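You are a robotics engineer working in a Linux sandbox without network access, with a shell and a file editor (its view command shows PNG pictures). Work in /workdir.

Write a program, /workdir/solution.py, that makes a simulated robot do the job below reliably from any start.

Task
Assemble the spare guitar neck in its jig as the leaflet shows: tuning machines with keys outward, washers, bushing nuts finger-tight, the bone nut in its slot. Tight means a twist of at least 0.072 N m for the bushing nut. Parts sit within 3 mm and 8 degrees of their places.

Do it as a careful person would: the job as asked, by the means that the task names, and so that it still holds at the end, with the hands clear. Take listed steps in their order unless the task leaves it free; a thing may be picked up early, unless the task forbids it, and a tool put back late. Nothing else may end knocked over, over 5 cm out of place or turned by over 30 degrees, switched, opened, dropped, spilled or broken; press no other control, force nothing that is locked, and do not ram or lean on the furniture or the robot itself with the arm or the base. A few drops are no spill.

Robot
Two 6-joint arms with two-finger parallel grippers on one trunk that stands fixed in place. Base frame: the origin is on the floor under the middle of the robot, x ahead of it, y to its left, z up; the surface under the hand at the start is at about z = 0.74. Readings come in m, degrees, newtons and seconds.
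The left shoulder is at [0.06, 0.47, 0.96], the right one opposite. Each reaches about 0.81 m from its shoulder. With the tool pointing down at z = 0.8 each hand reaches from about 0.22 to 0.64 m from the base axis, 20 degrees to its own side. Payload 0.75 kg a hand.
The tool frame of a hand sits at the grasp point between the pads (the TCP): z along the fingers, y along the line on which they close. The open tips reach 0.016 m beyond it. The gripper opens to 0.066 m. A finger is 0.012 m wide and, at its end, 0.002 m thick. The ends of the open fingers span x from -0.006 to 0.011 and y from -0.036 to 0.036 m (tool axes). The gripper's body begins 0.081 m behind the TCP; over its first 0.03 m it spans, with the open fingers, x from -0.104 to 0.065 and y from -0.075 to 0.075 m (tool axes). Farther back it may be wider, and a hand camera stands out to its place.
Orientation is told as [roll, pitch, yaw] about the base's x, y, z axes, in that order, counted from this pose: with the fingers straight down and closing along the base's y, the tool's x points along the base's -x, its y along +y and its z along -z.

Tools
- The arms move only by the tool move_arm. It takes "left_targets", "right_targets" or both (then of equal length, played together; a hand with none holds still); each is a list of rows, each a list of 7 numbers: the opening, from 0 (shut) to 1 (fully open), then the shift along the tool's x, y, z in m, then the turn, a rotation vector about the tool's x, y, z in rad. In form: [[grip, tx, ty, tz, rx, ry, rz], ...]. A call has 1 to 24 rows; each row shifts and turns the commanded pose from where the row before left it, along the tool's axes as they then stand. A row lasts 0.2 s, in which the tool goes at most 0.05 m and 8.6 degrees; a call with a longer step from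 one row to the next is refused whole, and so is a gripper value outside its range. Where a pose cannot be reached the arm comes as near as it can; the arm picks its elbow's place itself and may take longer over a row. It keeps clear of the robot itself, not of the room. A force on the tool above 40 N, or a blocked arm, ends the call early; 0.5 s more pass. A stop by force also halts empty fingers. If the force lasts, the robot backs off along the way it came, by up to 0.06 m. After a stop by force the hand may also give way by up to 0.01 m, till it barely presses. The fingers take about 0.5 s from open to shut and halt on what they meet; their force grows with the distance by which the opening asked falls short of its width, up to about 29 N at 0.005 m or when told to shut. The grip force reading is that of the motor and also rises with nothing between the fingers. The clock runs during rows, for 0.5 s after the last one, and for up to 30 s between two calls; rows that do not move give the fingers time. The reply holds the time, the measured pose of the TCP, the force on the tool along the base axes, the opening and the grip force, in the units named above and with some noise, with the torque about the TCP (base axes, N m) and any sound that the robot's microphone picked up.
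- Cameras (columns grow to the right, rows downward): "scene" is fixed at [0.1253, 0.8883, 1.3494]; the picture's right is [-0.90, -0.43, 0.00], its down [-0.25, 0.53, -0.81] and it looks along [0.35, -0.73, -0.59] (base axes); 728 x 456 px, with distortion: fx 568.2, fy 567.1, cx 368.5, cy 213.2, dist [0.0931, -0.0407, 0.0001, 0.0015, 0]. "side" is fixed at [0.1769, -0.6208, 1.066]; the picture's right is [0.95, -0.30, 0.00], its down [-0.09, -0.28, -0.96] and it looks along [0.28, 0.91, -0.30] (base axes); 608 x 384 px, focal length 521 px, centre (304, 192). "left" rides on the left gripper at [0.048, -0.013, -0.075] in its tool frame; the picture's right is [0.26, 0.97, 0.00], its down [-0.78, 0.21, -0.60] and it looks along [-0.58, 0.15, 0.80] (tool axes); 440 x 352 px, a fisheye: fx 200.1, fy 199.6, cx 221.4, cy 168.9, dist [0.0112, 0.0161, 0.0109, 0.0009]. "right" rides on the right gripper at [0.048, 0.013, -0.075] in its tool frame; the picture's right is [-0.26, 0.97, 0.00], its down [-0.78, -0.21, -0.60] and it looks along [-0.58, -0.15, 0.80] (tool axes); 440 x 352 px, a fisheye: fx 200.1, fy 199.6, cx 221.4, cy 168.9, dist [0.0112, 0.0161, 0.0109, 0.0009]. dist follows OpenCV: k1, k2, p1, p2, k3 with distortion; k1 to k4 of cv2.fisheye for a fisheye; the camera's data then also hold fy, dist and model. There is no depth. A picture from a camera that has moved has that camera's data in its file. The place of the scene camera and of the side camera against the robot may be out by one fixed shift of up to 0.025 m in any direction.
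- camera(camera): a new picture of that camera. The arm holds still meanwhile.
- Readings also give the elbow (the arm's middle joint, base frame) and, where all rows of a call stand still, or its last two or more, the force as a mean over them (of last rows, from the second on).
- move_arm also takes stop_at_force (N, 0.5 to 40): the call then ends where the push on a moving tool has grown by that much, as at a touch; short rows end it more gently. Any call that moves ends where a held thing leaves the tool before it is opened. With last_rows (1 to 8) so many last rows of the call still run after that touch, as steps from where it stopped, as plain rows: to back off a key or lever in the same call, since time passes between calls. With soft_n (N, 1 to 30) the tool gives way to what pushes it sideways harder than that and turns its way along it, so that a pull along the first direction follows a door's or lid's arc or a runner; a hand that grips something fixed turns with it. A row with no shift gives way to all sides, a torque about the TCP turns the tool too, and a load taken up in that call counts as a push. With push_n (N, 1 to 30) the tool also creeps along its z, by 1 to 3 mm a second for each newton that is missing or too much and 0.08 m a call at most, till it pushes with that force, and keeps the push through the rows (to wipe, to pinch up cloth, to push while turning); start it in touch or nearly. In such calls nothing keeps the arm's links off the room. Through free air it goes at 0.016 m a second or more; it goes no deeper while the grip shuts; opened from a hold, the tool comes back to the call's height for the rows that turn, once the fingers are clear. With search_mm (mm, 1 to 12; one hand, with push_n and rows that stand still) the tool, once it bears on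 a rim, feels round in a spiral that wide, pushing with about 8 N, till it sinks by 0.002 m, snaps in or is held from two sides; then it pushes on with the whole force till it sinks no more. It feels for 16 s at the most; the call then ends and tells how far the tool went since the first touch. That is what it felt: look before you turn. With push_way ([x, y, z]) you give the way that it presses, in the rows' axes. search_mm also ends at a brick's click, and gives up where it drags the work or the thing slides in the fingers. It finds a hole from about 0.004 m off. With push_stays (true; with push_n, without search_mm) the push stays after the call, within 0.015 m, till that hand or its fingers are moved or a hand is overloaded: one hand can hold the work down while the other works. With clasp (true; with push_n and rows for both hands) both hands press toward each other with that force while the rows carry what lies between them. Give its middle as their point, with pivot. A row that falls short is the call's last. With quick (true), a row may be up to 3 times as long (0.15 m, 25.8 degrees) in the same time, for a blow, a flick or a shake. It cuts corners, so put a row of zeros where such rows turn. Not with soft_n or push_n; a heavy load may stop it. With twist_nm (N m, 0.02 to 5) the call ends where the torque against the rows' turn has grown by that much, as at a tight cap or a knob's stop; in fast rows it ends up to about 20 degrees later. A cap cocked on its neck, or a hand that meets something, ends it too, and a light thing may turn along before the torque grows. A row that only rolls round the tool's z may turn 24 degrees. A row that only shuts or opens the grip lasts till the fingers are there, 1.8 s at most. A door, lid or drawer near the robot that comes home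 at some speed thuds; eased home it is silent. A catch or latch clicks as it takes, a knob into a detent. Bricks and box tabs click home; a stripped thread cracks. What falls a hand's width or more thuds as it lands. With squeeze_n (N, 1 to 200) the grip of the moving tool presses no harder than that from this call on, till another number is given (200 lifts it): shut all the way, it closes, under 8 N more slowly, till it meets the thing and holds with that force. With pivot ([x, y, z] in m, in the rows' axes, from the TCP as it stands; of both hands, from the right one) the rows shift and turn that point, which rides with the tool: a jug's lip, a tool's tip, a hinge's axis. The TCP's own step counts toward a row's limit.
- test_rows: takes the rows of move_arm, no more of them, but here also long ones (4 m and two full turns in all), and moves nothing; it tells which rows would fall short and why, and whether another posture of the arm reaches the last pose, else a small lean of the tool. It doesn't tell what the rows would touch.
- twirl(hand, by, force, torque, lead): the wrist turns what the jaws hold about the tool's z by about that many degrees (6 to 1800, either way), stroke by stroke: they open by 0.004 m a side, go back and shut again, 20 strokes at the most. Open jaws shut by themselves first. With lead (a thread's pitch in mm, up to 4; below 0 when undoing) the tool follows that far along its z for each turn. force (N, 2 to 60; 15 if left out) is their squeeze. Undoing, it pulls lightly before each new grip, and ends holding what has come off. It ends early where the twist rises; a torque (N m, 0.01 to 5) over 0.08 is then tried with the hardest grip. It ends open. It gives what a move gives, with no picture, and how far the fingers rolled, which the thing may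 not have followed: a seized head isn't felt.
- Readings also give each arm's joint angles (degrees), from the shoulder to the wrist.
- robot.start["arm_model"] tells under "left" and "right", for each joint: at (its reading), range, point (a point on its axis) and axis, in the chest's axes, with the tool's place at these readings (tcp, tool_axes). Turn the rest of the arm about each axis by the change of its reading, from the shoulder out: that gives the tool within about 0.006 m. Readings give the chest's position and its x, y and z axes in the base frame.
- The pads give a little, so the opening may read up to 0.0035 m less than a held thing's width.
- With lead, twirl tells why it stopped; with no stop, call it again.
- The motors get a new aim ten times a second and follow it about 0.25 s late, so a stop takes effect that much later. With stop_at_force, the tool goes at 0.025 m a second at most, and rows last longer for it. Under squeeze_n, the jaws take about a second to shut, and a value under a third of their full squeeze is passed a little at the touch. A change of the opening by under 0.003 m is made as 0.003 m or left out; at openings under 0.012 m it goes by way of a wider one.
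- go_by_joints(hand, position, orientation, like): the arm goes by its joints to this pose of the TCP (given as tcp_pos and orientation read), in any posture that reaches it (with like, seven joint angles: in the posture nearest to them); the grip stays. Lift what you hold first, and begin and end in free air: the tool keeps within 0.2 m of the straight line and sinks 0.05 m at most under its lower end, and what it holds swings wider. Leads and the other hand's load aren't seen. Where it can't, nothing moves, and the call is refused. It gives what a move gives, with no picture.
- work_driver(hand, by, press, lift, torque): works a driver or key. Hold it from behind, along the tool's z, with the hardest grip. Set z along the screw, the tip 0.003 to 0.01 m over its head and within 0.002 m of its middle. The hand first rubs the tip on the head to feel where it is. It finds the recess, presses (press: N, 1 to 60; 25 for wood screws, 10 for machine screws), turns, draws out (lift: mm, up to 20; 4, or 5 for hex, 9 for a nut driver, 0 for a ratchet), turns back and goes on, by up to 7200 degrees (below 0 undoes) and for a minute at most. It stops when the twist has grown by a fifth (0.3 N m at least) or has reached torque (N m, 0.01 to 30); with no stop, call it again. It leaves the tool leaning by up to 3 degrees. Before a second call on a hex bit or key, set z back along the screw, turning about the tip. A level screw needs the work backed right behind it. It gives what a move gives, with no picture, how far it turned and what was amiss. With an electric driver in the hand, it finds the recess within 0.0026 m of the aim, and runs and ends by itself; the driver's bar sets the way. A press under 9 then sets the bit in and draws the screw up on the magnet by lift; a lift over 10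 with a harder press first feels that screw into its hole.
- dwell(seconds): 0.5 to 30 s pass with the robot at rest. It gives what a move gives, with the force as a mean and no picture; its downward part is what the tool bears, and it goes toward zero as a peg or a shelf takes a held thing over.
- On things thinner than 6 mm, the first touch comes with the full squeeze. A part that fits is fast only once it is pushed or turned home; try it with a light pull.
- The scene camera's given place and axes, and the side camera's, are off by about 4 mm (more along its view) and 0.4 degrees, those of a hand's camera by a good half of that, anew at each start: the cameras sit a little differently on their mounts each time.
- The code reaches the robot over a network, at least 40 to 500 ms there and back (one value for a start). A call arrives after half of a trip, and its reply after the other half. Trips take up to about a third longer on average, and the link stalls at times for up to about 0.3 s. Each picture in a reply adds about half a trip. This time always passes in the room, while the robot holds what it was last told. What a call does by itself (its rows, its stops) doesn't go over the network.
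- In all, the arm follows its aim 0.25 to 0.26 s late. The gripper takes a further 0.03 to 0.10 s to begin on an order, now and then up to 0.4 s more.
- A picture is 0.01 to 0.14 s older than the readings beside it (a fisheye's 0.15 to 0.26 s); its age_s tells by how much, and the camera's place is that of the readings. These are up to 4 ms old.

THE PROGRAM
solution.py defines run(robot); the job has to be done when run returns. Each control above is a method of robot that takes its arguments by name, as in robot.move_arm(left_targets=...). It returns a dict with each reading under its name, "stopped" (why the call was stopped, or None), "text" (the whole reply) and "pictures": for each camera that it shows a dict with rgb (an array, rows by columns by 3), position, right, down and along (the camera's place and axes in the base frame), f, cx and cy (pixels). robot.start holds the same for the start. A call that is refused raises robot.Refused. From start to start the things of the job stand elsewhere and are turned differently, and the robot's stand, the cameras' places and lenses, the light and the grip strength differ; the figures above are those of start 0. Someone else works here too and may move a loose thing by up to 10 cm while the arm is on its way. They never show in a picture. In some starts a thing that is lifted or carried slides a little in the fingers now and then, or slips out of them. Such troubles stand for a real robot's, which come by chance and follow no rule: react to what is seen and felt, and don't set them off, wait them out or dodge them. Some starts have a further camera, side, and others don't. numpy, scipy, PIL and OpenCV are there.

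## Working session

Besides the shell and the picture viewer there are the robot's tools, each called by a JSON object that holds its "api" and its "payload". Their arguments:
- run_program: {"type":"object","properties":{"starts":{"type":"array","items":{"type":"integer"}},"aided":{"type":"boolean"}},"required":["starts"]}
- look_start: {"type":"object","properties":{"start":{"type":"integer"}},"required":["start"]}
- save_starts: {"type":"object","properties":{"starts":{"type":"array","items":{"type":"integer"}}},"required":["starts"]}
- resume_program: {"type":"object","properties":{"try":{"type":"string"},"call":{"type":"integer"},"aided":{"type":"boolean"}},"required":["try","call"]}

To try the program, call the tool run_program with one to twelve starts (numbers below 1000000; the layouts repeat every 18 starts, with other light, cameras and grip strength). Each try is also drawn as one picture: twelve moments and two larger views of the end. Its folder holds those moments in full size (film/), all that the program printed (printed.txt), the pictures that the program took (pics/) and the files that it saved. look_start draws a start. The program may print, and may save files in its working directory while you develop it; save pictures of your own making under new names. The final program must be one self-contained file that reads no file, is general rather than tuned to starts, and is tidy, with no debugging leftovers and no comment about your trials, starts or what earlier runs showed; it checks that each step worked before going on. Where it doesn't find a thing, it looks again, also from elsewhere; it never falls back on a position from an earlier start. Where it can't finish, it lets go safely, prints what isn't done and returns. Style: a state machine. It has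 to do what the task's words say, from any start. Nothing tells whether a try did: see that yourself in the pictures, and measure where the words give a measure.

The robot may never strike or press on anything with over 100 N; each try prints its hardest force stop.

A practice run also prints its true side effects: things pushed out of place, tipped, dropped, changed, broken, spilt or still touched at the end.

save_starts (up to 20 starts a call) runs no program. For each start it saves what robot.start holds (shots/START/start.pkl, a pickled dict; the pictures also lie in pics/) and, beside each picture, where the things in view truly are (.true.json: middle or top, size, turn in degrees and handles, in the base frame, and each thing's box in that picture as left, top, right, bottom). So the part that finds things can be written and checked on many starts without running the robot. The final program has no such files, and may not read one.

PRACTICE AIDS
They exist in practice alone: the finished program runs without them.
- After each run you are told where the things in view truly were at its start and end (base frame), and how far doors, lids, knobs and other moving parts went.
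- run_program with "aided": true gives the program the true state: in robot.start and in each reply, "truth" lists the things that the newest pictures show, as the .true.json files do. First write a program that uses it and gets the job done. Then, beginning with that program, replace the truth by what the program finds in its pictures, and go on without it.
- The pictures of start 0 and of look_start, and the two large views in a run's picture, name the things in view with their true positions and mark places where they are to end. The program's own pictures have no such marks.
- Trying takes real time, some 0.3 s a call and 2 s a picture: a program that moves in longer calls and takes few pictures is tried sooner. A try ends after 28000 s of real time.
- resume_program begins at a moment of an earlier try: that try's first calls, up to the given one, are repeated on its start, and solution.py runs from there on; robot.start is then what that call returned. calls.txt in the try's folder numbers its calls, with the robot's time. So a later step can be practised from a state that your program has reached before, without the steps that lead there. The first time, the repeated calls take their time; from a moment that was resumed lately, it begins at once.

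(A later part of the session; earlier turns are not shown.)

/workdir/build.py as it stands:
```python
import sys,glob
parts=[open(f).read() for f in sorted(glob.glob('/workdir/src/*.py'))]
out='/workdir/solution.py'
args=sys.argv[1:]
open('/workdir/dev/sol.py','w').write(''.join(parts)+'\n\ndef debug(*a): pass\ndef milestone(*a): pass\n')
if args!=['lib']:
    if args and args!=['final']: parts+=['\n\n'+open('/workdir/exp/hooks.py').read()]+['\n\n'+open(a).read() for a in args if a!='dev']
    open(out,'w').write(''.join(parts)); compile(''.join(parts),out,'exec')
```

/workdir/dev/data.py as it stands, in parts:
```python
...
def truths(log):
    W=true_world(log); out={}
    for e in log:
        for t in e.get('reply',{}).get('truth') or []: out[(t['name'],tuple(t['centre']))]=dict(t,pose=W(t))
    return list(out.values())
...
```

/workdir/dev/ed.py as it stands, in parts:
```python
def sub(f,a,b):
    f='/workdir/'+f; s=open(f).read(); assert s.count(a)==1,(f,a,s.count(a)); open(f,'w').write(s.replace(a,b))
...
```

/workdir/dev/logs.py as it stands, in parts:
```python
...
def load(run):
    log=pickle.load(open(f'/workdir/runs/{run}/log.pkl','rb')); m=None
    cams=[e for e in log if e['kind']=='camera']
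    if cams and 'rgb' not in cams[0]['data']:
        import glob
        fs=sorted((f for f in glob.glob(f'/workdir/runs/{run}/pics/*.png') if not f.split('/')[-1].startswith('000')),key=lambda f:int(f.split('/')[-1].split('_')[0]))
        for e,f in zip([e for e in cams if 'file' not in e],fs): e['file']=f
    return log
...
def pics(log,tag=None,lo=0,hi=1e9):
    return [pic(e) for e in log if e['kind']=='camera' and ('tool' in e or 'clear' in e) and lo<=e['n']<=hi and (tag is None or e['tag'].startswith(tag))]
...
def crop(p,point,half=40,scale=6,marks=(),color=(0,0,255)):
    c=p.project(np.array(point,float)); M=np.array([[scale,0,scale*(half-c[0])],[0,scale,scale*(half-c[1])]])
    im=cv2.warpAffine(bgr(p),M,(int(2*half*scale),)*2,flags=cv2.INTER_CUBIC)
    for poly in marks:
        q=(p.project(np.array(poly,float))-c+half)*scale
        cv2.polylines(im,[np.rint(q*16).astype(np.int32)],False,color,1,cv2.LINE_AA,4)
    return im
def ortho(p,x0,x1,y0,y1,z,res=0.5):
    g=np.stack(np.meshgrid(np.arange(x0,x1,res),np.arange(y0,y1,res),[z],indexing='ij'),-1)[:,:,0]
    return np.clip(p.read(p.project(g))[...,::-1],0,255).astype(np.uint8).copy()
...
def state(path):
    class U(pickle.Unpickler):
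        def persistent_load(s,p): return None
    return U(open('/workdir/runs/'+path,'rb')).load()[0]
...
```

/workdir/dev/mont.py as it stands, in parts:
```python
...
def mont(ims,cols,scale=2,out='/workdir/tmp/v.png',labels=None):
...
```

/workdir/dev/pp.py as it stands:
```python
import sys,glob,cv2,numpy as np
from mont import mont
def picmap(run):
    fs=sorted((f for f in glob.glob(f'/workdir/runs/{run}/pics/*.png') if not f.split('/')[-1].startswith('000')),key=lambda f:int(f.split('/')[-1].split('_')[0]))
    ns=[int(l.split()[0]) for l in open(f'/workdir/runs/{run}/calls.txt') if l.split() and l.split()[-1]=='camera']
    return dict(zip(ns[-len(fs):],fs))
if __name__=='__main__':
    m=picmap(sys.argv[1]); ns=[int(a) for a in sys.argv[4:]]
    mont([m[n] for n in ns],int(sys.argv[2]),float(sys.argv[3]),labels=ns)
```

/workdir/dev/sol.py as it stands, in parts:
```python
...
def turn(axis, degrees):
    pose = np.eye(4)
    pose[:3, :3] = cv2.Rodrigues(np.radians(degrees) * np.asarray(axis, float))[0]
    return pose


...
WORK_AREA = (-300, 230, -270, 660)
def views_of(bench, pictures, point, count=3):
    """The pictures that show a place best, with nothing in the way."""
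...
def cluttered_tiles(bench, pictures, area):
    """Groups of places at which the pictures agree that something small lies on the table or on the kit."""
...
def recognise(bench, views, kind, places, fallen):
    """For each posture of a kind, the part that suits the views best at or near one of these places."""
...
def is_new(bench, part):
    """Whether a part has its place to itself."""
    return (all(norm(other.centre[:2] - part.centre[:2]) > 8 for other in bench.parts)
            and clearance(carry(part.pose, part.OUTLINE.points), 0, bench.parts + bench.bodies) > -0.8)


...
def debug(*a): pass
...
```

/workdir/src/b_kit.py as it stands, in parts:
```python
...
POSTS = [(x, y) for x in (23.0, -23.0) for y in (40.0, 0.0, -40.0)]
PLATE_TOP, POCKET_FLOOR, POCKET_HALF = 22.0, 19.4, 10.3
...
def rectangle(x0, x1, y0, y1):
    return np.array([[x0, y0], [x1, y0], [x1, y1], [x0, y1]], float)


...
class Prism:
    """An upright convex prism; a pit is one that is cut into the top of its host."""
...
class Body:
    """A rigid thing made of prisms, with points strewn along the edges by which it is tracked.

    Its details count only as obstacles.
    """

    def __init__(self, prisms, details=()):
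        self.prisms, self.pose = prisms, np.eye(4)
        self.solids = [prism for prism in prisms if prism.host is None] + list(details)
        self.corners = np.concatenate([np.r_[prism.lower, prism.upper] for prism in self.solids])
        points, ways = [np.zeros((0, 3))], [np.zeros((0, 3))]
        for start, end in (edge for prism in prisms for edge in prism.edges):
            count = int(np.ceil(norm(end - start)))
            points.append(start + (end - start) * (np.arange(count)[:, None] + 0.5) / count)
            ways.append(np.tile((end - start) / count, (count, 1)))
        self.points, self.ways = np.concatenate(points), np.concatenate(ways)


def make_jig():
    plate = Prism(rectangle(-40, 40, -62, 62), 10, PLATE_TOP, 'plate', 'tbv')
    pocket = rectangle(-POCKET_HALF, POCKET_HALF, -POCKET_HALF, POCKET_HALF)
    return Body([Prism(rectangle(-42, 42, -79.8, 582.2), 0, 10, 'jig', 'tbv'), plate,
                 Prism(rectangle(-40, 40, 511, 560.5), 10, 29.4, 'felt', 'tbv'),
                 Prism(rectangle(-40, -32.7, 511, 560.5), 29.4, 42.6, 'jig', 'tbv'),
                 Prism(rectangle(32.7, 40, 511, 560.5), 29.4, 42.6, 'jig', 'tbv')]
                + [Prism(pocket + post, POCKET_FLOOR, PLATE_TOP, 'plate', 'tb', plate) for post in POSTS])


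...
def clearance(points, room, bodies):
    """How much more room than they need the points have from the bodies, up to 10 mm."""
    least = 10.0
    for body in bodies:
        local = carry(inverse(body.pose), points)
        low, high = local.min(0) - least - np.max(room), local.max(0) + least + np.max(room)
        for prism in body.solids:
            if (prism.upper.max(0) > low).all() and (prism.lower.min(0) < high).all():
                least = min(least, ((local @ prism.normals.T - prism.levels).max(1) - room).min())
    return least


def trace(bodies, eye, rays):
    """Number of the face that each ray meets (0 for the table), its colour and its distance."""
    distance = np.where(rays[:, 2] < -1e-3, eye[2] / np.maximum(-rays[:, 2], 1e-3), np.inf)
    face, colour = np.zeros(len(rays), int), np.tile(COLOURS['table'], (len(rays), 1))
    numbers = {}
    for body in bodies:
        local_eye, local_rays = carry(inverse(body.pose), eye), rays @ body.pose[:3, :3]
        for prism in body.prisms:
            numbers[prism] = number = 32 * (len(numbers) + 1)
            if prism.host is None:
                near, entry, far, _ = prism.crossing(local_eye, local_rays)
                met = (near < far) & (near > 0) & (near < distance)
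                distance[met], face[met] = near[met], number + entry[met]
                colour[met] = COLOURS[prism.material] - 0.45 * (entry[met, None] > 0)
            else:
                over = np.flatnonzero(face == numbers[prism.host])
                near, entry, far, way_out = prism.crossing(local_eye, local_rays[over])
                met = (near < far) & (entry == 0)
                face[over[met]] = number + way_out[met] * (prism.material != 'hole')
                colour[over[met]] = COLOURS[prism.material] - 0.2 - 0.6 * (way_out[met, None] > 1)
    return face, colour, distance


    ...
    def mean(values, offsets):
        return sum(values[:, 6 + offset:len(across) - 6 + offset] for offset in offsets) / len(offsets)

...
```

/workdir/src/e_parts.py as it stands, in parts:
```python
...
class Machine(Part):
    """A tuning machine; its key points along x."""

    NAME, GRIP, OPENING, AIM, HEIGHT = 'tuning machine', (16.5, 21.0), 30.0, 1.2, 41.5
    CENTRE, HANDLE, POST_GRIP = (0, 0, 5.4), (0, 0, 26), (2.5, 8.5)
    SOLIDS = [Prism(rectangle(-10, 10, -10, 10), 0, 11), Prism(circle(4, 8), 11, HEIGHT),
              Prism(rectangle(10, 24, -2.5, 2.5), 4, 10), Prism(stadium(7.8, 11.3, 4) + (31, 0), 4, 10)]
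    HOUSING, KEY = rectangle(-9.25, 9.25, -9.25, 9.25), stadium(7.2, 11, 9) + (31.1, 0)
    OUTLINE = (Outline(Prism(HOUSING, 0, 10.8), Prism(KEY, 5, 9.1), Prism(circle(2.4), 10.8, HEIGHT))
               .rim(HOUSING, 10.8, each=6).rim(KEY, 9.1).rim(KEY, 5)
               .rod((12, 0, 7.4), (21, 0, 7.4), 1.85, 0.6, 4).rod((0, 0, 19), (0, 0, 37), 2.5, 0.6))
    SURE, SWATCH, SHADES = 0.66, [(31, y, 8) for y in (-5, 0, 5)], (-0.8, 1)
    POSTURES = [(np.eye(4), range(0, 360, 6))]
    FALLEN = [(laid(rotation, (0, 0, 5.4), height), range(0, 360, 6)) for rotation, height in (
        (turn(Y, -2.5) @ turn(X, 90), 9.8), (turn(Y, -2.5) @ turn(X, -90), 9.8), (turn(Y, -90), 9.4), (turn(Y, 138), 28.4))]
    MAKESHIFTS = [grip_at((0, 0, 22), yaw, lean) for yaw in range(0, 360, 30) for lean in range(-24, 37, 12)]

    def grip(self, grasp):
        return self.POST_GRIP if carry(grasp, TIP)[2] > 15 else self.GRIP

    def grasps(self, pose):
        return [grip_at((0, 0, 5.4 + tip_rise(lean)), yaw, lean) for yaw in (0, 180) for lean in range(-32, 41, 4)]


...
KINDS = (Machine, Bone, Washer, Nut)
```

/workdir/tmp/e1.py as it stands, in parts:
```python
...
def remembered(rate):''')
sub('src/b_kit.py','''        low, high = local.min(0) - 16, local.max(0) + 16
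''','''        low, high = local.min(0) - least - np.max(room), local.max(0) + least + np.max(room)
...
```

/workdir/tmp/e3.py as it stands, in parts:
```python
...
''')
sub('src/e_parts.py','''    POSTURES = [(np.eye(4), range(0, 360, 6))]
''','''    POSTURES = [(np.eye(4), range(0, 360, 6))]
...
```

```bash
cd /workdir; cat dev/slips.py; dev/py dev/slips.py '05*' | cut -c1-200; ls runs | tail -40 | tr '\n' ' '
```

```text
from logs import *
import sys,glob,os
for r in sys.argv[1:]:
  for d in sorted(glob.glob('/workdir/runs/'+r)):
    if not os.path.exists(d+'/log.pkl'): continue
    log=load(os.path.basename(d)); dbg=[l.split(None,1) for l in open(d+'/debug.txt')]
    for i,e in enumerate(log):
        s=e.get('reply',{}).get('stopped')
        if s:
            f=[t.strip() for n,t in dbg if int(n)<e['n'] and t.startswith('fetch')]
            pk=[n for n,t in dbg if int(n)<e['n'] and t.startswith('picked')]
            k=[a for a in e['args'] if a.endswith('targets')]
            prev=[x for x in log[:i] if 'pose' in x and x['kind']!='camera'][-1]; nxt=[x for x in log[i:] if 'pose' in x and x['kind']!='camera'][0]
            print(os.path.basename(d),e['n'],'t=%.0f'%e['clock'],s[:60],'| rows',len(e['args'][k[0]]) if k else None,'| picked',pk[-1:],f[-1][:70] if f else '','| from',carry(prev['pose'],TIP).round(),'to',carry(nxt['pose'],TIP).round(),[l for l in (e.get('text') or '').split('\n') if 'sound' in l])
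051_start0 1254 t=2847 stopped in row 7 (right hand): the torque grew by the amount | rows 10 | picked ['1130'] fetch bushing nut [-152.7  465.3    0. ] 0 (-23.0, 0.0) left 24 None | from [-24.  -0.  
051_start0 1262 t=2861 stopped in row 3 (right hand): the torque grew by the amount | rows 10 | picked ['1130'] fetch bushing nut [-152.7  465.3    0. ] 0 (-23.0, 0.0) left 24 None | from [-23.   1.  
051_start0 1388 t=3242 stopped in row 4 (right hand): the torque grew by the amount | rows 11 | picked ['1282'] fetch bushing nut [-166.7 -154.6   -0. ] 0 (-23.0, -40.0) right 4 None | from [-23. -39.
052_start11 167 t=368 stopped in row 5 (left hand): the held thing left the tool;  | rows 24 | picked ['164'] fetch tuning machine [-168.6  475.1    0. ] 0 (23.0, -40.0) left -16 [ | from [-167.  475.
052_start4 481 t=864 stopped in row 6 (left hand): the held thing left the tool;  | rows 14 | picked ['430'] fetch tuning machine [-22.8 -38.9  19.1] 8 (-23.0, -40.0) right 15 Non | from [-60.  -9. 12
052_start4 812 t=1480 stopped in row 6 (left hand): the held thing left the tool;  | rows 13 | picked ['809'] fetch washer [-132.   140.2    7.7] 0 (-23.0, 40.0) left 0 None | from [-132.  140.   23.]
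052_start4 840 t=1522 stopped in row 9 (left hand): the held thing left the tool;  | rows 18 | picked ['837'] fetch washer [-100.9  116.     7.7] 0 (-23.0, 40.0) left 0 None | from [-102.  116.   21.]
052_start4 929 t=1656 stopped in row 5 (right hand): the held thing left the tool; | rows 5 | picked ['928'] fetch washer [-142.    35.9    7.7] 0 (-23.0, -40.0) right 0 None | from [-141.   36.    8.
052_start5 133 t=220 stopped in row 5 (right hand): the held thing left the tool; | rows 19 | picked ['130'] fetch tuning machine [-189.4  253.6    0. ] 0 (23.0, 40.0) right -16 N | from [-189.  254. 
052_start8 795 t=1275 stopped in row 3 (right hand): the held thing left the tool; | rows 3 | picked ['765'] fetch washer [-133.    34.7    7.7] 0 (23.0, -40.0) right 0 None | from [-133.   33.    8.]
052_start8 998 t=1540 stopped in row 4 (left hand): the held thing left the tool;  | rows 18 | picked ['978'] fetch bushing nut [ 69.5 371.7  -0. ] 0 (-23.0, 40.0) left 28 None | from [-22.  34.  59.]
052_start8 1080 t=1620 stopped in row 7 (left hand): the held thing left the tool;  | rows 15 | picked ['1024'] fetch bushing nut [ 71.9 243.    0. ] 0 (-23.0, 0.0) left 36 None | from [-22.  -1.  55.
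053_start11 167 t=375 stopped in row 5 (left hand): the held thing left the tool;  | rows 24 | picked ['164'] fetch tuning machine [-168.6  475.1    0. ] 0 (23.0, -40.0) left -16 [ | from [-167.  475.
054_start11 168 t=376 stopped in row 6 (left hand): the held thing left the tool;  | rows 24 | picked ['164'] fetch tuning machine [-168.6  475.1    0. ] 0 (23.0, -40.0) left -16 [ | from [-167.  475.
055_start11 175 t=384 stopped in row 5 (left hand): the held thing left the tool;  | rows 5 | picked ['164'] fetch tuning machine [-168.6  475.1    0. ] 0 (23.0, -40.0) left -16 [ | from [-168.  474. 
056_start0 554 t=1320 stopped in row 3 (right hand): the held thing left the tool; | rows 5 | picked ['553'] fetch aside bone nut [ -8.6 -95.7   2.5] 90 right -36 [ -54. -124.] 48 | from [ -12. -100. 
056_start10 306 t=739 stopped in row 3 (right hand): the held thing left the tool; | rows 5 | picked ['305']  | from [-137.  -38.    8.] to [-137.  -39.   22.] []
056_start7 715 t=1132 stopped in row 3 (right hand): the held thing left the tool; | rows 5 | picked ['714'] fetch washer [-100.7  -36.     7.7] 0 (-23.0, -40.0) right 0 None | from [-100.  -35.    9.
049_start193 049_start212 049_start231 049_start269 049_start56 049_start76 049_start96 050_start0 050_start11 050_start13 050_start23 051_start0 051_start11 051_start13 051_start23 052_start1 052_start11 052_start12 052_start13 052_start14 052_start2 052_start3 052_start4 052_start5 052_start8 053_start11 054_start11 055_start11 056_start0 056_start1 056_start10 056_start12 056_start13 056_start15 056_start2 056_start3 056_start4 056_start6 056_start7 056_start9 
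```

```bash
cd /workdir; cat dev/mont.py; cat > tmp/a.py <<'E'
from logs import *
ims=[];lab=[]
for s in (0,3,6,9,10,15):
    log=load(f'056_start{s}')
    for e in log:
        if e['kind']=='note' and 'drop' in e and e['name']==sys.argv[1]:
            P=pics(log,None,e['first'],e['last'])
            if not P: continue
            p=P[0]; x,y=e['xy']
            im=ortho(p,x-80,x+80,y-80,y+80,6,0.55); ims.append(im); lab.append(f"{s}/{e['drop']} {x:.0f},{y:.0f}")
mont(ims,6,1,labels=lab)
E
dev/py tmp/a.py 'bushing nut'
```

```text
import sys,cv2,numpy as np
def mont(ims,cols,scale=2,out='/workdir/tmp/v.png',labels=None):
    ims=[cv2.imread(i) if isinstance(i,str) else i for i in ims]
    ims=[cv2.resize(i,None,fx=scale,fy=scale,interpolation=cv2.INTER_CUBIC) if scale!=1 else i.copy() for i in ims]
    ims=[cv2.cvtColor(i,cv2.COLOR_GRAY2BGR) if i.ndim==2 else i for i in ims]
    h=max(i.shape[0] for i in ims); w=max(i.shape[1] for i in ims)
    rows=(len(ims)+cols-1)//cols
    M=np.zeros((rows*h,cols*w,3),np.uint8)
    for k,i in enumerate(ims):
        if labels: cv2.putText(i,str(labels[k]),(3,14),0,0.5,(0,255,255),1)
        M[k//cols*h:k//cols*h+i.shape[0],k%cols*w:k%cols*w+i.shape[1]]=i
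    cv2.imwrite(out,M)
if __name__=='__main__':
    fs=sys.argv[3:]
    mont(fs,int(sys.argv[1]),float(sys.argv[2]),labels=[f.split('/')[-1] for f in fs])
```

View /workdir/tmp/v.png

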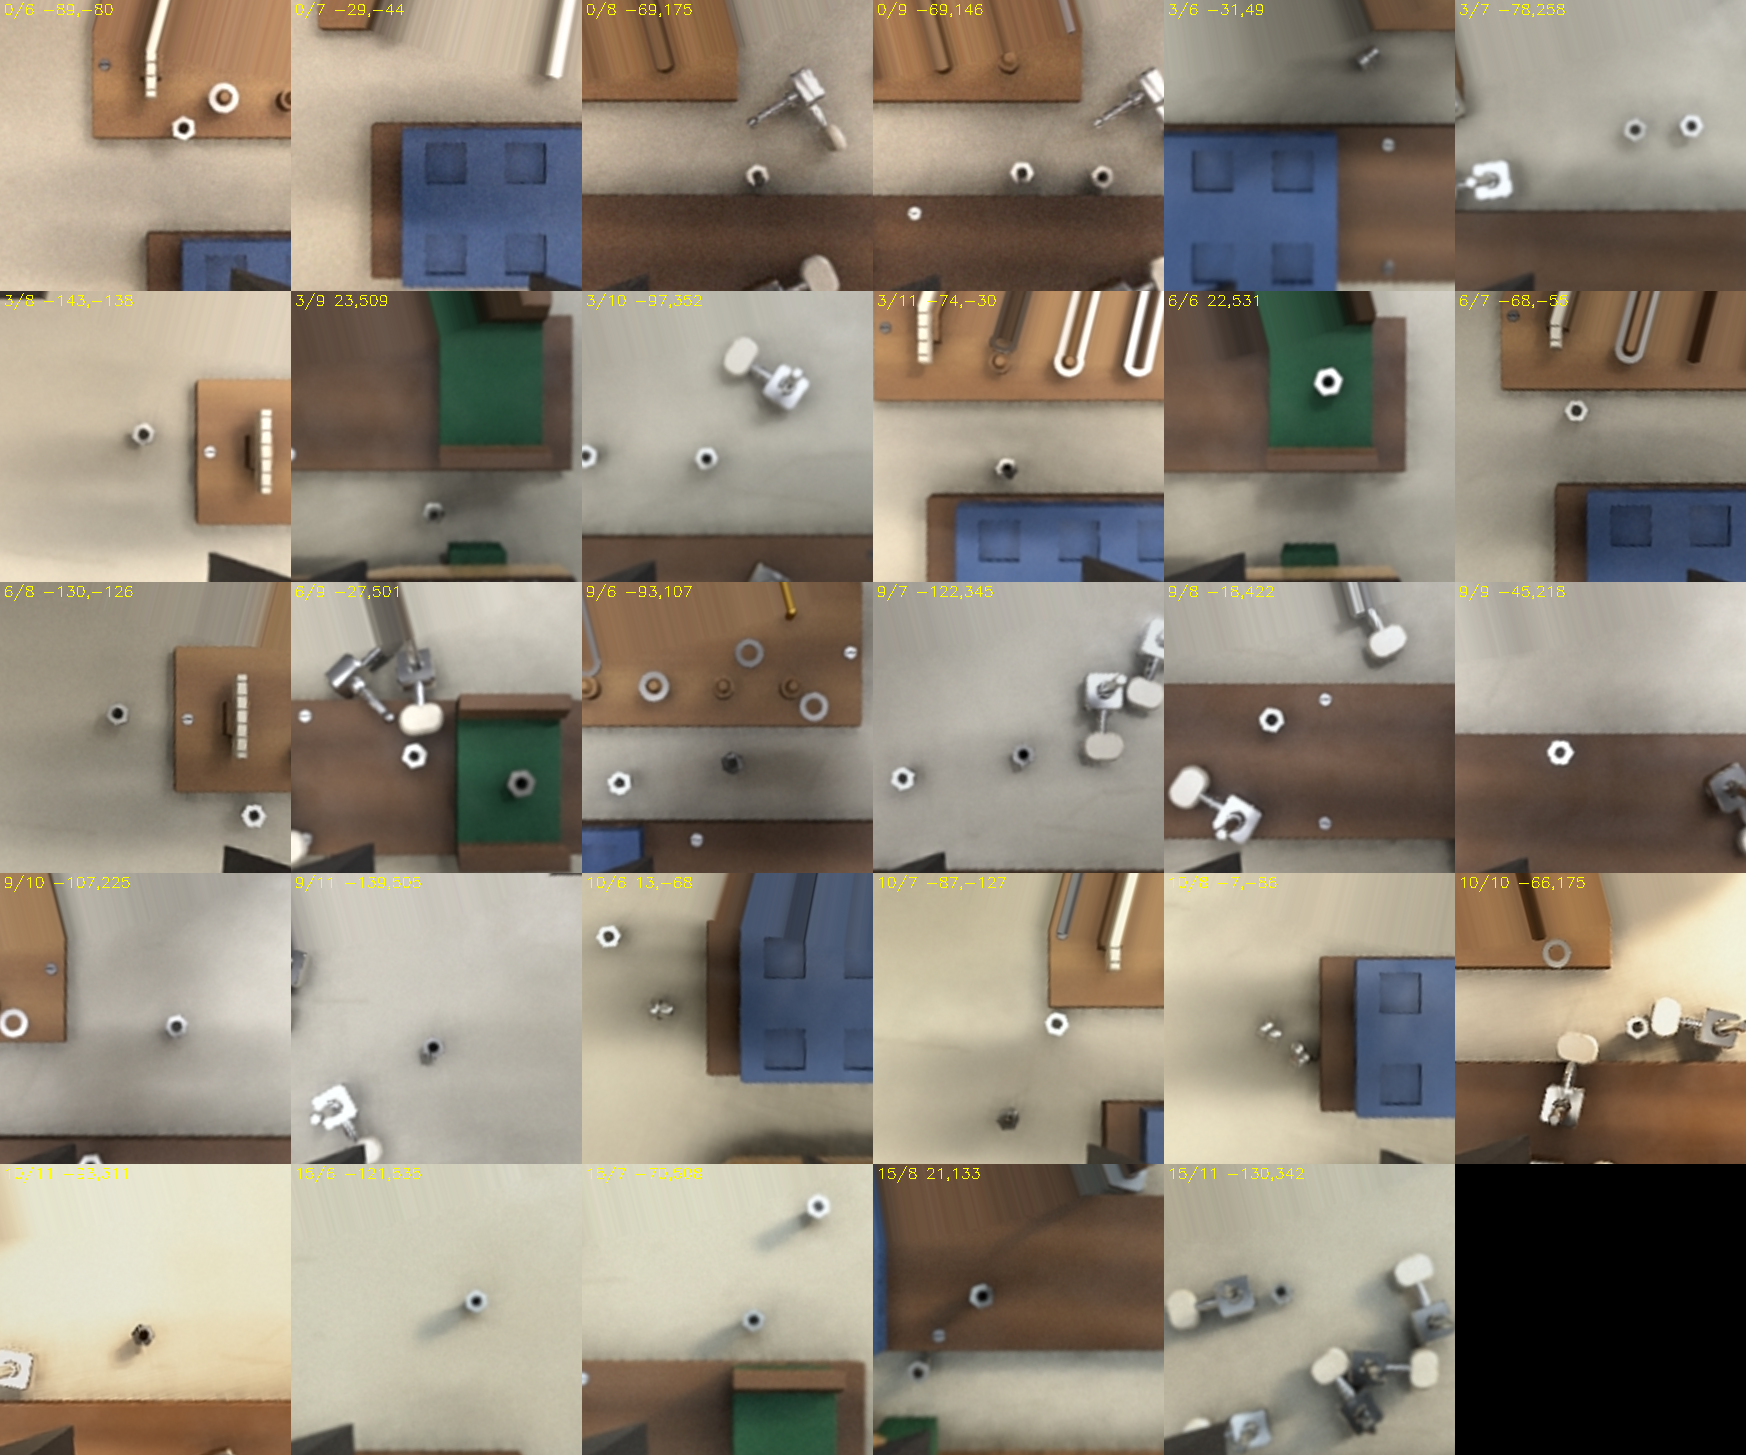

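```bash
cd /workdir; for s in 9 10 15; do echo "=== $s"; grep -E "dropped|found|righted|no way|TROUBLE|aside" runs/056_start$s/debug.txt | awk '$1>66' | cut -c1-150; done; grep -n "aside" runs/056_start13/debug.txt runs/056_start12/debug.txt runs/056_start4/debug.txt runs/056_start1/debug.txt| cut -c1-150
```

```text
=== 9
83 dropped 0 tuning machine [ -9.1 531.1] h 74.3 -> [([-4.0, 535.0, 51.0], 0)]
83 found tuning machine [-15.1 545.9  29.4] 0 143
85 TROUBLE Trouble('a tuning machine is not where it was')
107 dropped 2 tuning machine [-109.4  388.8] h 50.5 -> [([-127.0, 391.0, 20.0], 0)]
107 found tuning machine [-142.3  391.4    0. ] 0 106
107 found tuning machine [-92.5 449.2   0. ] 0 98
126 dropped 4 tuning machine [ 17.6 366.8] h 41.0 -> [([22.0, 373.0, 32.0], 0)]
126 found tuning machine [ 12.4 539.3  61.8] 138 149
143 dropped 5 tuning machine [-12.  301.1] h 65.0 -> [([-1.0, 291.0, 32.0], 0)]
143 found tuning machine [-13.8 284.   10. ] 0 157
160 dropped 6 bushing nut [-93.2 107. ] h 57.7 -> [([52.0, 156.0, 6.0], 0)]
160 found bushing nut [-54.5 -76.7   5.2] 90 144
185 dropped 7 bushing nut [-121.9  345. ] h 67.3 -> [([-94.0, 283.0, 6.0], 0)]
185 found bushing nut [-107.3  347.4   12. ] 180 128
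202 dropped 8 bushing nut [-18.3 422.2] h 40.6 -> [([-21.0, 403.0, 18.0], 0)]
202 found bushing nut [-21.2 403.   10. ] 0 195
227 dropped 9 bushing nut [-45.3 218.1] h 50.9 -> [([52.0, 156.0, 6.0], 0)]
227 found bushing nut [-31.6 197.5  10. ] 0 188
244 dropped 10 bushing nut [-107.5  225.3] h 53.3 -> [([-103.0, 241.0, 6.0], 0)]
244 found bushing nut [-74.6 109.3   0. ] 0 161
262 dropped 11 bushing nut [-139.4  505.5] h 50.0 -> [([-21.0, 403.0, 18.0], 0)]
262 found bushing nut [ 27.1 522.3  34.6] 90 144
287 dropped 12 bone nut [ -48.6 -145.6] h 40.8 -> [([-52.0, -170.0, 2.0], 90)]
287 found bone nut [-115.     8.5   15.3] 0 86
313 dropped 13 washer [-115.1  500.8] h 43.2 -> [([-128.0, 513.0, 7.0], 54)]
330 found washer [-99.1 232.6  -0. ] 0 90
354 dropped 14 washer [-91.8 281. ] h 64.6 -> [([-111.0, 259.0, 1.0], 0)]
354 found washer [-111.1  259.9   -0. ] 0 145
414 fetch aside tuning machine [ 12.4 539.3  61.8] 138 left -36 [-67. 520.] 48
417 TROUBLE Trouble('a tuning machine is not where it was')
426 found tuning machine [ 29.4 384.8  10. ] 0 127
426 no way bushing nut [-54.5 -76.7   5.2] 90.0
426 fetch aside bushing nut [-107.3  347.4   12. ] 180 left -36 [-108.  348.] 48
428 righted bushing nut [-107.3  347.7    9.8] 0 [([-21.0, 403.0, 18.0], 0)]
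428 no way bushing nut [ 27.1 522.3  34.6] 90.0
428 no way bushing nut [-54.5 -76.7   5.2] 90.0
428 no way bushing nut [ 27.1 522.3  34.6] 90.0
428 no way bushing nut [-54.5 -76.7   5.2] 90.0
428 no way bushing nut [ 27.1 522.3  34.6] 90.0
=== 10
83 dropped 0 tuning machine [  6.6 248.3] h 38.1 -> [([-14.0, 229.0, 32.0], 0)]
83 found tuning machine [185.2 391.3  32.4] 138 143
101 dropped 1 tuning machine [  0.5 128.7] h 27.5 -> [([19.0, 160.0, 32.0], 0)]
101 found tuning machine [ 17.2 145.9  10. ] 0 127
120 dropped 2 tuning machine [-126.2  474. ] h 68.3 -> [([-124.0, 463.0, 20.0], 0)]
120 found tuning machine [-113.7  474.1    0. ] 0 103
137 dropped 3 tuning machine [  4.  231.4] h 44.3 -> [([24.0, 246.0, 32.0], 0)]
137 found tuning machine [-30.4  66.1  19.4] 90 151
155 dropped 4 tuning machine [-69.7 234.2] h 31.3 -> [([-66.0, 228.0, 20.0], 0)]
155 found tuning machine [-20.1 155.   10. ] 0 149
172 dropped 5 tuning machine [ -4.7 327.8] h 39.8 -> [([6.0, 354.0, 32.0], 0)]
172 found tuning machine [ 24.4 231.2  10. ] 0 156
196 dropped 6 bushing nut [ 12.7 -68.4] h 66.5 -> [([62.0, 327.0, 6.0], 0)]
196 found bushing nut [ 37.1 -92.2   5.2] 90 128
213 dropped 7 bushing nut [ -87.5 -126.7] h 36.3 -> [([-126.0, 308.0, 6.0], 0)]
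213 found bushing nut [ -85.  -106.2   -0. ] 0 159
232 dropped 8 bushing nut [ -7.4 -85.6] h 47.6 -> [([-126.0, 308.0, 6.0], 0)]
232 found bushing nut [ 29.6 -68.4  15.2] 90 142
252 dropped 10 bushing nut [-65.6 175. ] h 29.0 -> [([-61.0, 194.0, 6.0], 0)]
252 found bushing nut [-30.6  86.3  15.2] 90 138
271 dropped 11 bushing nut [-92.5 310.9] h 53.3 -> [([-79.0, 309.0, 6.0], 0)]
271 found bushing nut [-61.1 194.5  -0. ] 0 163
289 dropped 12 bone nut [ -40.1 -159.3] h 53.0 -> [([-41.0, -137.0, 5.0], 0)]
289 found bone nut [ -40.5 -137.6   -0. ] 0 110
307 TROUBLE Stopped('stopped in row 3 (right hand): the held thing left the tool; the commanded pose is now the measured one')
341 dropped 14 washer [ -84.2 -165.1] h 64.4 -> [([-101.0, -157.0, 1.0], 0)]
341 found washer [-136.8  -40.5    7.7] 0 195
341 found washer [-101.5 -157.6   -0. ] 0 137
401 no way tuning machine [185.2 391.3  32.4] 138.0
401 fetch aside tuning machine [-30.4  66.1  19.4] 90 left -36 [-78. 212.] 48
404 righted tuning machine [-35.9  63.   19.8] 90 [([-34.0, 158.0, 32.0], 0)]
404 no way bushing nut [ 37.1 -92.2   5.2] 90.0
404 fetch aside bushing nut [ 29.6 -68.4  15.2] 90 right -36 [-66. -77.] 48
431 TROUBLE Trouble('the fingers have missed a bushing nut')
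440 found bushing nut [-30.4 -76.1  15.2] 90 121
440 fetch aside bushing nut [-30.6  86.3  15.2] 90 left -36 [-78. 213.] 48
444 righted bushing nut [-41.4  91.8  15.2] 90 [([-61.0, 194.0, 6.0], 0)]
444 no way tuning machine [185.2 391.3  32.4] 138.0
444 fetch aside tuning machine [-35.8  68.4  19.8] 90 right -36 [-67.  92.] 48
448 righted tuning machine [-34.5  69.   19.8] 90 [([-34.0, 158.0, 32.0], 0)]
448 no way bushing nut [ 37.1 -92.2   5.2] 90.0
448 no way bushing nut [-31.6  91.7  15.2] 90.0
448 fetch aside bushing nut [-30.4 -76.1  15.2] 90 right -36 [-66. -77.] 48
466 TROUBLE Trouble('the fingers have missed a bushing nut')
476 found bushing nut [-37.1 -92.2   5.2] 90 135
476 no way tuning machine [185.2 391.3  32.4] 138.0
476 fetch aside tuning machine [-29.1  68.8  19.8] 90 left -36 [-67.  92.] 48
481 righted tuning machine [-35.7  67.1  19.4] 90 [([-34.0, 158.0, 32.0], 0)]
481 no way bushing nut [ 37.1 -92.2   5.2] 90.0
481 no way bushing nut [-31.6  91.7  15.2] 90.0
481 fetch aside bushing nut [-37.1 -92.2   5.2] 90 right 44 [ -86. -142.] 44
485 righted bushing nut [-40.4 -79.6   5.2] 90 [([-61.0, 194.0, 6.0], 0)]
=== 15
88 dropped 0 tuning machine [-67.8 367.9] h 64.2 -> [([-94.0, 391.0, 20.0], 0)]
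88 found tuning machine [-39.1 545.5  75. ] 138 112
105 dropped 1 tuning machine [-128.9  394.1] h 37.9 -> [([-135.0, 403.0, 20.0], 0)]
105 found tuning machine [-122.7  409.5   -0. ] 0 106
122 dropped 2 tuning machine [-67.  375.4] h 68.4 -> [([-85.0, 361.0, 20.0], 0)]
122 found tuning machine [-73.7 370.1   0. ] 0 118
139 dropped 3 tuning machine [-49.6 171.8] h 35.5 -> [([-68.0, 195.0, 20.0], 0)]
139 found tuning machine [-103.7    7.3   17.5] 90 106
156 dropped 4 tuning machine [-38.2 261. ] h 70.9 -> [([-61.0, 296.0, 20.0], 0)]
156 found tuning machine [-54.7 191.8  -0. ] 0 124
173 dropped 5 tuning machine [-148.6  292. ] h 68.9 -> [([-133.0, 288.0, 20.0], 0)]
173 found tuning machine [-65.4 311.6   0. ] 0 99
193 dropped 6 bushing nut [-121.2  535.4] h 39.7 -> [([52.0, 340.0, 6.0], 0)]
193 found bushing nut [-125.5  556.5   -0. ] 0 151
213 dropped 7 bushing nut [-70.3 508.3] h 70.1 -> [([52.0, 340.0, 6.0], 0)]
213 found bushing nut [-64.4 522.2  -0. ] 0 138
238 dropped 8 bushing nut [ 20.6 132.9] h 60.3 -> [([10.0, 114.0, 18.0], 0)]
238 found bushing nut [-30.   69.6  15.2] 90 166
240 TROUBLE Trouble('a bushing nut is not where it was')
273 TROUBLE Trouble('the fingers do not get down round a bushing nut')
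303 dropped 11 bushing nut [-129.6  342.1] h 43.7 -> [([-138.0, 326.0, 6.0], 180)]
303 found bushing nut [-56.6 170.4   5.2] 90 155
303 found bushing nut [-58.2 539.    5.2] 90 121
303 found bushing nut [-133.9  301.6    5.2] 90 104
328 dropped 12 bone nut [-65.9 -54.1] h 44.2 -> [([-83.0, -47.0, 8.0], 88)]
373 TROUBLE Trouble('the fingers do not get down round a washer')
397 dropped 14 washer [-37.1 120.4] h 72.0 -> [([-28.0, 113.0, 13.0], 0)]
397 found washer [-28.  113.5  10. ] 0 161
397 found bone nut [-141.6  331.5    2.5] 90 100
397 found washer [-54.8 288.3  -0. ] 0 95
456 fetch aside tuning machine [-39.1 545.5  75. ] 138 left -36 [-67. 544.] 48
459 righted tuning machine [-38.1 538.7  52.4] 90 [([-97.0, 387.0, 20.0], 0)]
459 fetch aside tuning machine [-103.7    7.3   17.5] 90 right 4 [-70. -96.] 4
462 TROUBLE Trouble('a tuning machine is not where it was')
471 found tuning machine [82.7 43.2 32.4] 138 101
471 no way bushing nut [-30.   69.6  15.2] 90.0
471 no way bushing nut [-56.6 170.4   5.2] 90.0
471 no way bushing nut [-58.2 539.    5.2] 90.0
471 fetch aside bushing nut [-133.9  301.6    5.2] 90 left 12 [-129.  288.] 12
474 TROUBLE Trouble('a bushing nut is not where it was')
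483 found bushing nut [-129.8  267.4    5.2] 90 110
483 fetch aside bone nut [-141.6  331.5    2.5] 90 left 0 [-146.  335.] 0
485 TROUBLE Trouble('a bone nut is not where it was')
506 fetch aside tuning machine [-32.7 538.5  52.4] 90 left 0 [-75. 544.] 0
508 righted tuning machine [-41.6 534.5  28.4] 138 [([-97.0, 387.0, 20.0], 0)]
508 no way bushing nut [-30.   69.6  15.2] 90.0
508 no way bushing nut [-56.6 170.4   5.2] 90.0
508 no way bushing nut [-58.2 539.    5.2] 90.0
508 no way tuning machine [82.7 43.2 32.4] 138.0
508 fetch aside bushing nut [-129.8  267.4    5.2] 90 left 0 [-117.  289.] 0
510 TROUBLE Trouble('a bushing nut is not where it was')
519 found bushing nut [-60.7  60.    0. ] 0 131
519 found bone nut [-102.4  418.4    2.5] 90 106
519 fetch aside tuning machine [-37.9 534.6  32.4] 138 left 8 [-89. 521.] 8
521 TROUBLE Trouble('a tuning machine is not where it was')
530 found tuning machine [-97.8 374.4  -0. ] 0 123
530 no way bushing nut [-30.   69.6  15.2] 90.0
530 no way bushing nut [-56.6 170.4   5.2] 90.0
530 no way bushing nut [-58.2 539.    5.2] 90.0
530 no way tuning machine [82.7 43.2 32.4] 138.0
530 no way bone nut [-102.4  418.4    2.5] 90.0
runs/056_start13/debug.txt:110:273 fetch aside tuning machine [-54.8  -6.4  -0. ] 0 right 0 [ -66. -100.] 0
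runs/056_start13/debug.txt:331:852 fetch aside bushing nut [ 68.  282.8  12. ] 180 left -36 [-116.  346.] 48
runs/056_start13/debug.txt:340:875 fetch aside bushing nut [-116.   345.8    5.2] 90 left -36 [-115.  355.] 48
runs/056_start13/debug.txt:361:930 fetch aside bushing nut [-71.9 169.7  12. ] 180 left -36 [-146.  245.] 48
runs/056_start13/debug.txt:364:933 fetch aside bushing nut [-79.  169.5  12. ] 180 left -36 [-146.  245.] 48
runs/056_start13/debug.txt:373:974 fetch aside bushing nut [-145.8  244.7    5.2] 90 left -36 [-150.  237.] 48
runs/056_start13/debug.txt:381:987 fetch aside bushing nut [-169.9   30.6   12.9] 90 right -4 [-57.  88.] -4
runs/056_start13/debug.txt:384:990 fetch aside bushing nut [-176.3   31.5   12.9] 90 right 0 [-57.  96.] 0
runs/056_start13/debug.txt:392:1003 fetch aside bushing nut [36.  62.9 49.3] 90 left 40 [-120.  219.] 40
runs/056_start12/debug.txt:31:64 fetch aside bushing nut [-58.  -20.9  -0. ] 0 right 0 [-66. -76.] 0
runs/056_start12/debug.txt:40:91 fetch aside bushing nut [-61.6  26.1  -0. ] 0 left 8 [-66.  92.] 8
runs/056_start12/debug.txt:49:113 fetch aside bushing nut [ 77.5 111.3  -0. ] 0 left 36 [-66. 188.] 36
runs/056_start12/debug.txt:134:370 fetch aside tuning machine [ 31.6 -24.6  54.4] 138 right -36 [ -70. -100.] 48
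runs/056_start4/debug.txt:31:64 fetch aside bushing nut [ 54.5 137.2  -0. ] 0 left 12 [-66. 140.] 12
runs/056_start1/debug.txt:31:64 fetch aside bushing nut [ 62.4 121.4  -0. ] 0 left 16 [-66. 116.] 16
```

```bash
cd /workdir; cat > tmp/a.py <<'E'
from logs import *
ims=[];lab=[]
for run,lo,hi,pt,h in [('056_start0',434,441,(-103,222,10),60),('056_start0',575,581,(-105,211,10),60),('056_start0',484,485,(-53,-150,5),22),('056_start0',601,610,(-51,-154,5),22),('056_start13',875,882,(-116,346,5),22),('056_start13',974,980,(-146,245,5),22),('056_start0',530,540,(-12,-98,3),60),('056_start3',190,194,(-77,87,5),22),('056_start10',192,196,(23,-97,5),22),('056_start10',228,232,(0,-100,5),22)]:
    for p in pics(load(run),None,lo,hi)[:2]:
        ims.append(crop(p,pt,h,140/h)); lab.append(f'{run[9:]}/{p.n}')
mont(ims,6,1,labels=lab)
E
dev/py tmp/a.py
```

```text
(no output)
```

View /workdir/tmp/v.png

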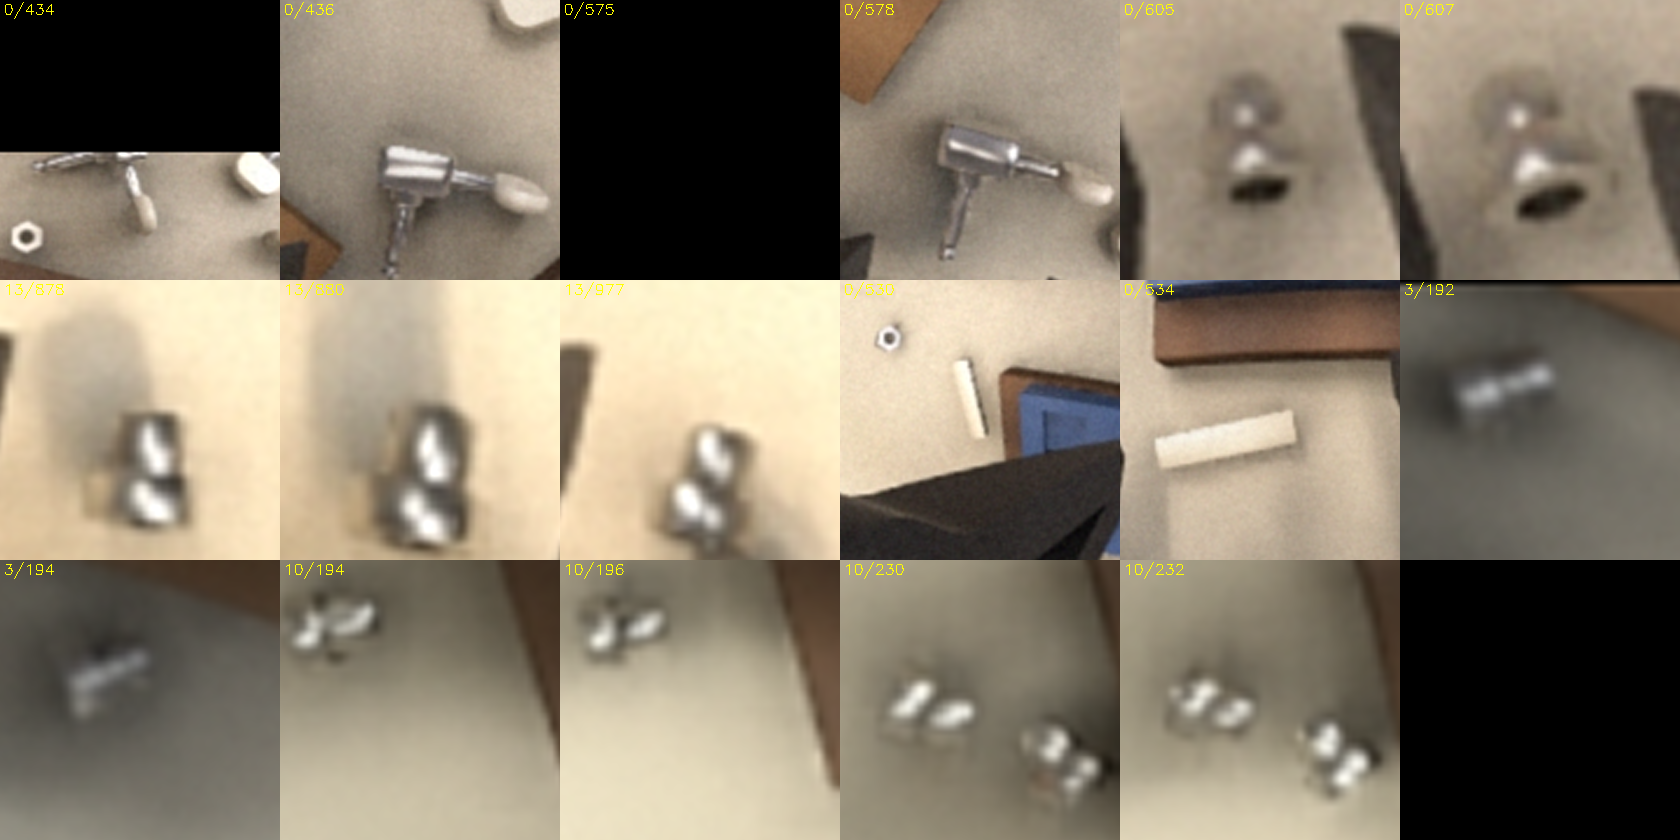

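```bash
cd /workdir; cat dev/data.py; ls runs/056_start0/state_* | tr '\n' ' '; grep "== state" runs/056_start0/debug.txt | head -5;  grep "== state" runs/056_start15/debug.txt | head -5; cat tmp/g.py | head -50
```

```text
from logs import *
import glob,os
RUNS=[os.path.basename(d) for d in sorted(glob.glob('/workdir/runs/048_*')+glob.glob('/workdir/runs/049_*'))]
def truths(log):
    W=true_world(log); out={}
    for e in log:
        for t in e.get('reply',{}).get('truth') or []: out[(t['name'],tuple(t['centre']))]=dict(t,pose=W(t))
    return list(out.values())
def dataset(run):
    log=load(run); b=state(run+'/'+os.path.basename(glob.glob(f'/workdir/runs/{run}/state_*')[0]))
    b.neck_seated=False
    P=[p for p in pics(log) if p.e['opening']>40]
    for p in P: p.joints,p.opening=p.e['joints'],p.e['opening']
    return b,P,truths(log)
runs/056_start0/state_332.pkl runs/056_start0/state_393.pkl runs/056_start0/state_404.pkl runs/056_start0/state_415.pkl runs/056_start0/state_434.pkl runs/056_start0/state_456.pkl runs/056_start0/state_485.pkl runs/056_start0/state_509.pkl runs/056_start0/state_530.pkl runs/056_start0/state_575.pkl runs/056_start0/state_601.pkl runs/056_start0/state_625.pkl runs/056_start0/state_64.pkl runs/056_start0/state_645.pkl 64 == state (20, 'search', 0) t=118
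332 == state (20, 'search', 1) t=806
393 == state (20, 'search', 2) t=911
404 == state (20, 'search', 3) t=936
415 == state (20, 'search', 4) t=983
64 == state (20, 'search', 0) t=97
397 == state (20, 'search', 1) t=807
456 == state (20, 'search', 2) t=906
459 == state (20, 'search', 3) t=924
471 == state (20, 'search', 4) t=945
from data import *
K={k.NAME:k for k in KINDS}; N={'bone nut':1}
MID={'tuning machine':(14.2,0,20),'bone nut':(0,0,4.6),'washer':(0,0,.9),'bushing nut':(0,0,6)}
C={n:([],[]) for n in K}
for r in RUNS:
    out,T=pickle.load(open(f'tmp/det_{r}.pkl','rb')); b=state(r+'/'+os.path.basename(glob.glob(f'/workdir/runs/{r}/state_*')[0]))
    keep=[]; line={n:[] for n in K}
    for sc,n,pose,v in sorted(out,key=lambda o:-o[0]-2*(o[1]=='tuning machine' and o[0]>.7)):
        if sc<.62: continue
        p=K[n](pose); pts=carry(pose,p.OUTLINE.points)
        if any(norm((carry(pose,MID[n])-carry(k.pose,MID[k.NAME]))[:2])<8 for k in keep): continue
        c=clearance(pts,0,keep+[b.jig,b.board,b.rest,b.neck])
        if c<-.8: continue
        keep.append(p); m=carry(pose,MID[n])
        d=min([(norm(t['pose'][:3,3]-m),t['tilt']) for t in T if t['name']==n]+[(99,0)])
        good=d[0]<2.5 and abs(d[1]-tilt_of(pose))<10
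        C[n][0 if good or n=='bushing nut' and sc>.86 else 1].append(np.r_[v.mean(),v[0]-v[2]])
        if len(line[n])<N.get(n,6)+1: line[n].append('%.2f'%sc+('^' if tilt_of(pose)>90 else '/' if tilt_of(pose)>9 else '')+('' if good or n=='bushing nut' and sc>1.05 else '(%d,%d,%d)'%tuple(m)))
    print(r[4:],*['| '+n[:2]+' '+' '.join(v[-3:] if n!='bushing nut' else v[-4:])+' #%d'%len(v) for n,v in line.items()])
for n,(a,c) in C.items(): print(n,'true',np.percentile(a,[0,10,50,90,100],0).T.ravel(),'\n     false',np.percentile(c,[0,10,50,90,100],0).T.ravel() if c else '')
```

```bash
cd /workdir; cat > tmp/e.py <<'E'
import sys; sys.path.insert(0,'/workdir/dev')
from ed import *
sub('src/b_kit.py',"""                + [Prism(pocket + post, POCKET_FLOOR, PLATE_TOP, 'plate', 'tb', plate) for post in POSTS])
""","""                + [Prism(pocket + post, POCKET_FLOOR, PLATE_TOP, 'plate', 'tb', plate) for post in POSTS],
                [Prism(rectangle(-41, 41, -79, 581), 10, 12, 'jig'), Prism(rectangle(-39, 39, 512, 560), 29, 31, 'felt')])
""")
sub('src/b_kit.py',"""    Its details count only as obstacles.
""","""    Its details are not tracked: they are obstacles and, if their material is named, surfaces that parts may lie on.
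""")
sub('src/b_kit.py',"""        for prism in body.prisms:
            if prism.host is None:
                inside =""","""        for prism in body.solids:
            if prism.material:
                inside =""")
sub('src/e_parts.py',"""height), range(0, 360, 6)) for rotation, height in (
        (turn(Y, -2.5) @ turn(X, 90), 9.8), (turn(Y, -2.5) @ turn(X, -90), 9.8), (turn(Y, -90), 9.4), (turn(Y, 138), 28.4))]""",
"""height), range(0, 360, 6)) for rotation, height in (
        (turn(Y, -2.5) @ turn(X, 90), 9.8), (turn(Y, -2.5) @ turn(X, -90), 9.8), (turn(Y, -90), 9.4))]""")
E
python3 tmp/e.py; python3 build.py lib
cat > dev/cands.py <<'E'
from data import *
def fresh(b):
    for name,make in (('jig',make_jig),):
        old=getattr(b,name); new=make(); old.__dict__.update(dict(new.__dict__,pose=old.pose))
    return b
def dropset(s):
    run=f'056_start{s}'; log=load(run)
    P=pics(log,'search')+pics(log,'again')
    st=[l.split() for l in open(f'/workdir/runs/{run}/debug.txt') if '== state' in l]
    lo,hi=int(st[1][0]),int(st[2][0]); P=pics(log,None,lo+1,hi)
    b=fresh(state(f'{run}/state_{hi}.pkl')); b.parts=[]
    return b,P,truths([log[0]|{'reply':{'truth':[t for t in log[0]['reply']['truth'] if t['name']=='guitar neck']}}]+[e for e in log if lo<e.get('n',0)<=hi])
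def cands(b,P):
    out=[]
    for places in cluttered_tiles(b,P,WORK_AREA):
        views=views_of(b,P,places.mean(0)+8*Z)
        if views: out+=[(part,[v.n for v in views]) for kind in KINDS for part in recognise(b,views,kind,places,True) if part.score>.6 and is_new(b,part)]
    return [(p.NAME,p.pose,p.score,v) for p,v in out]
if __name__=='__main__':
    for s in sys.argv[1:]:
        b,P,T=dropset(int(s)); c=cands(b,P); pickle.dump(c,open(f'/workdir/tmp/c_{s}.pkl','wb')); print(s,len(P),len(c),flush=True)
E
time (dev/py dev/cands.py 0 3 6 & dev/py dev/cands.py 9 10 15; wait)
```

```text
Traceback (most recent call last):
  File "/workdir/dev/cands.py", line 21, in <module>
    b,P,T=dropset(int(s)); c=cands(b,P); pickle.dump(c,open(f'/workdir/tmp/c_{s}.pkl','wb')); print(s,len(P),len(c),flush=True)
          ~~~~~~~^^^^^^^^
  File "/workdir/dev/cands.py", line 11, in dropset
    b=fresh(state(f'{run}/state_{hi}.pkl')); b.parts=[]
  File "/workdir/dev/cands.py", line 4, in fresh
    old=getattr(b,name); new=make(); old.__dict__.update(dict(new.__dict__,pose=old.pose))
AttributeError: 'Job' object has no attribute 'jig'
Traceback (most recent call last):
  File "/workdir/dev/cands.py", line 21, in <module>
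    b,P,T=dropset(int(s)); c=cands(b,P); pickle.dump(c,open(f'/workdir/tmp/c_{s}.pkl','wb')); print(s,len(P),len(c),flush=True)
          ~~~~~~~^^^^^^^^
  File "/workdir/dev/cands.py", line 11, in dropset
    b=fresh(state(f'{run}/state_{hi}.pkl')); b.parts=[]
  File "/workdir/dev/cands.py", line 4, in fresh
    old=getattr(b,name); new=make(); old.__dict__.update(dict(new.__dict__,pose=old.pose))
AttributeError: 'Job' object has no attribute 'jig'

real	0m3.679s
user	0m4.388s
sys	0m0.699s
```

```bash
cd /workdir; sed -i "s/fresh(state(f'{run}\/state_{hi}.pkl'))/fresh(state(f'{run}\/state_{hi}.pkl').bench)/" dev/cands.py; time (dev/py dev/cands.py 0 3 6 & dev/py dev/cands.py 9 10 15; wait)
```

```text
9 28 151
0 28 130
Still running in the background as job /tmp/bash_jobs.1000/199773b000d2 (pid 30160).
```

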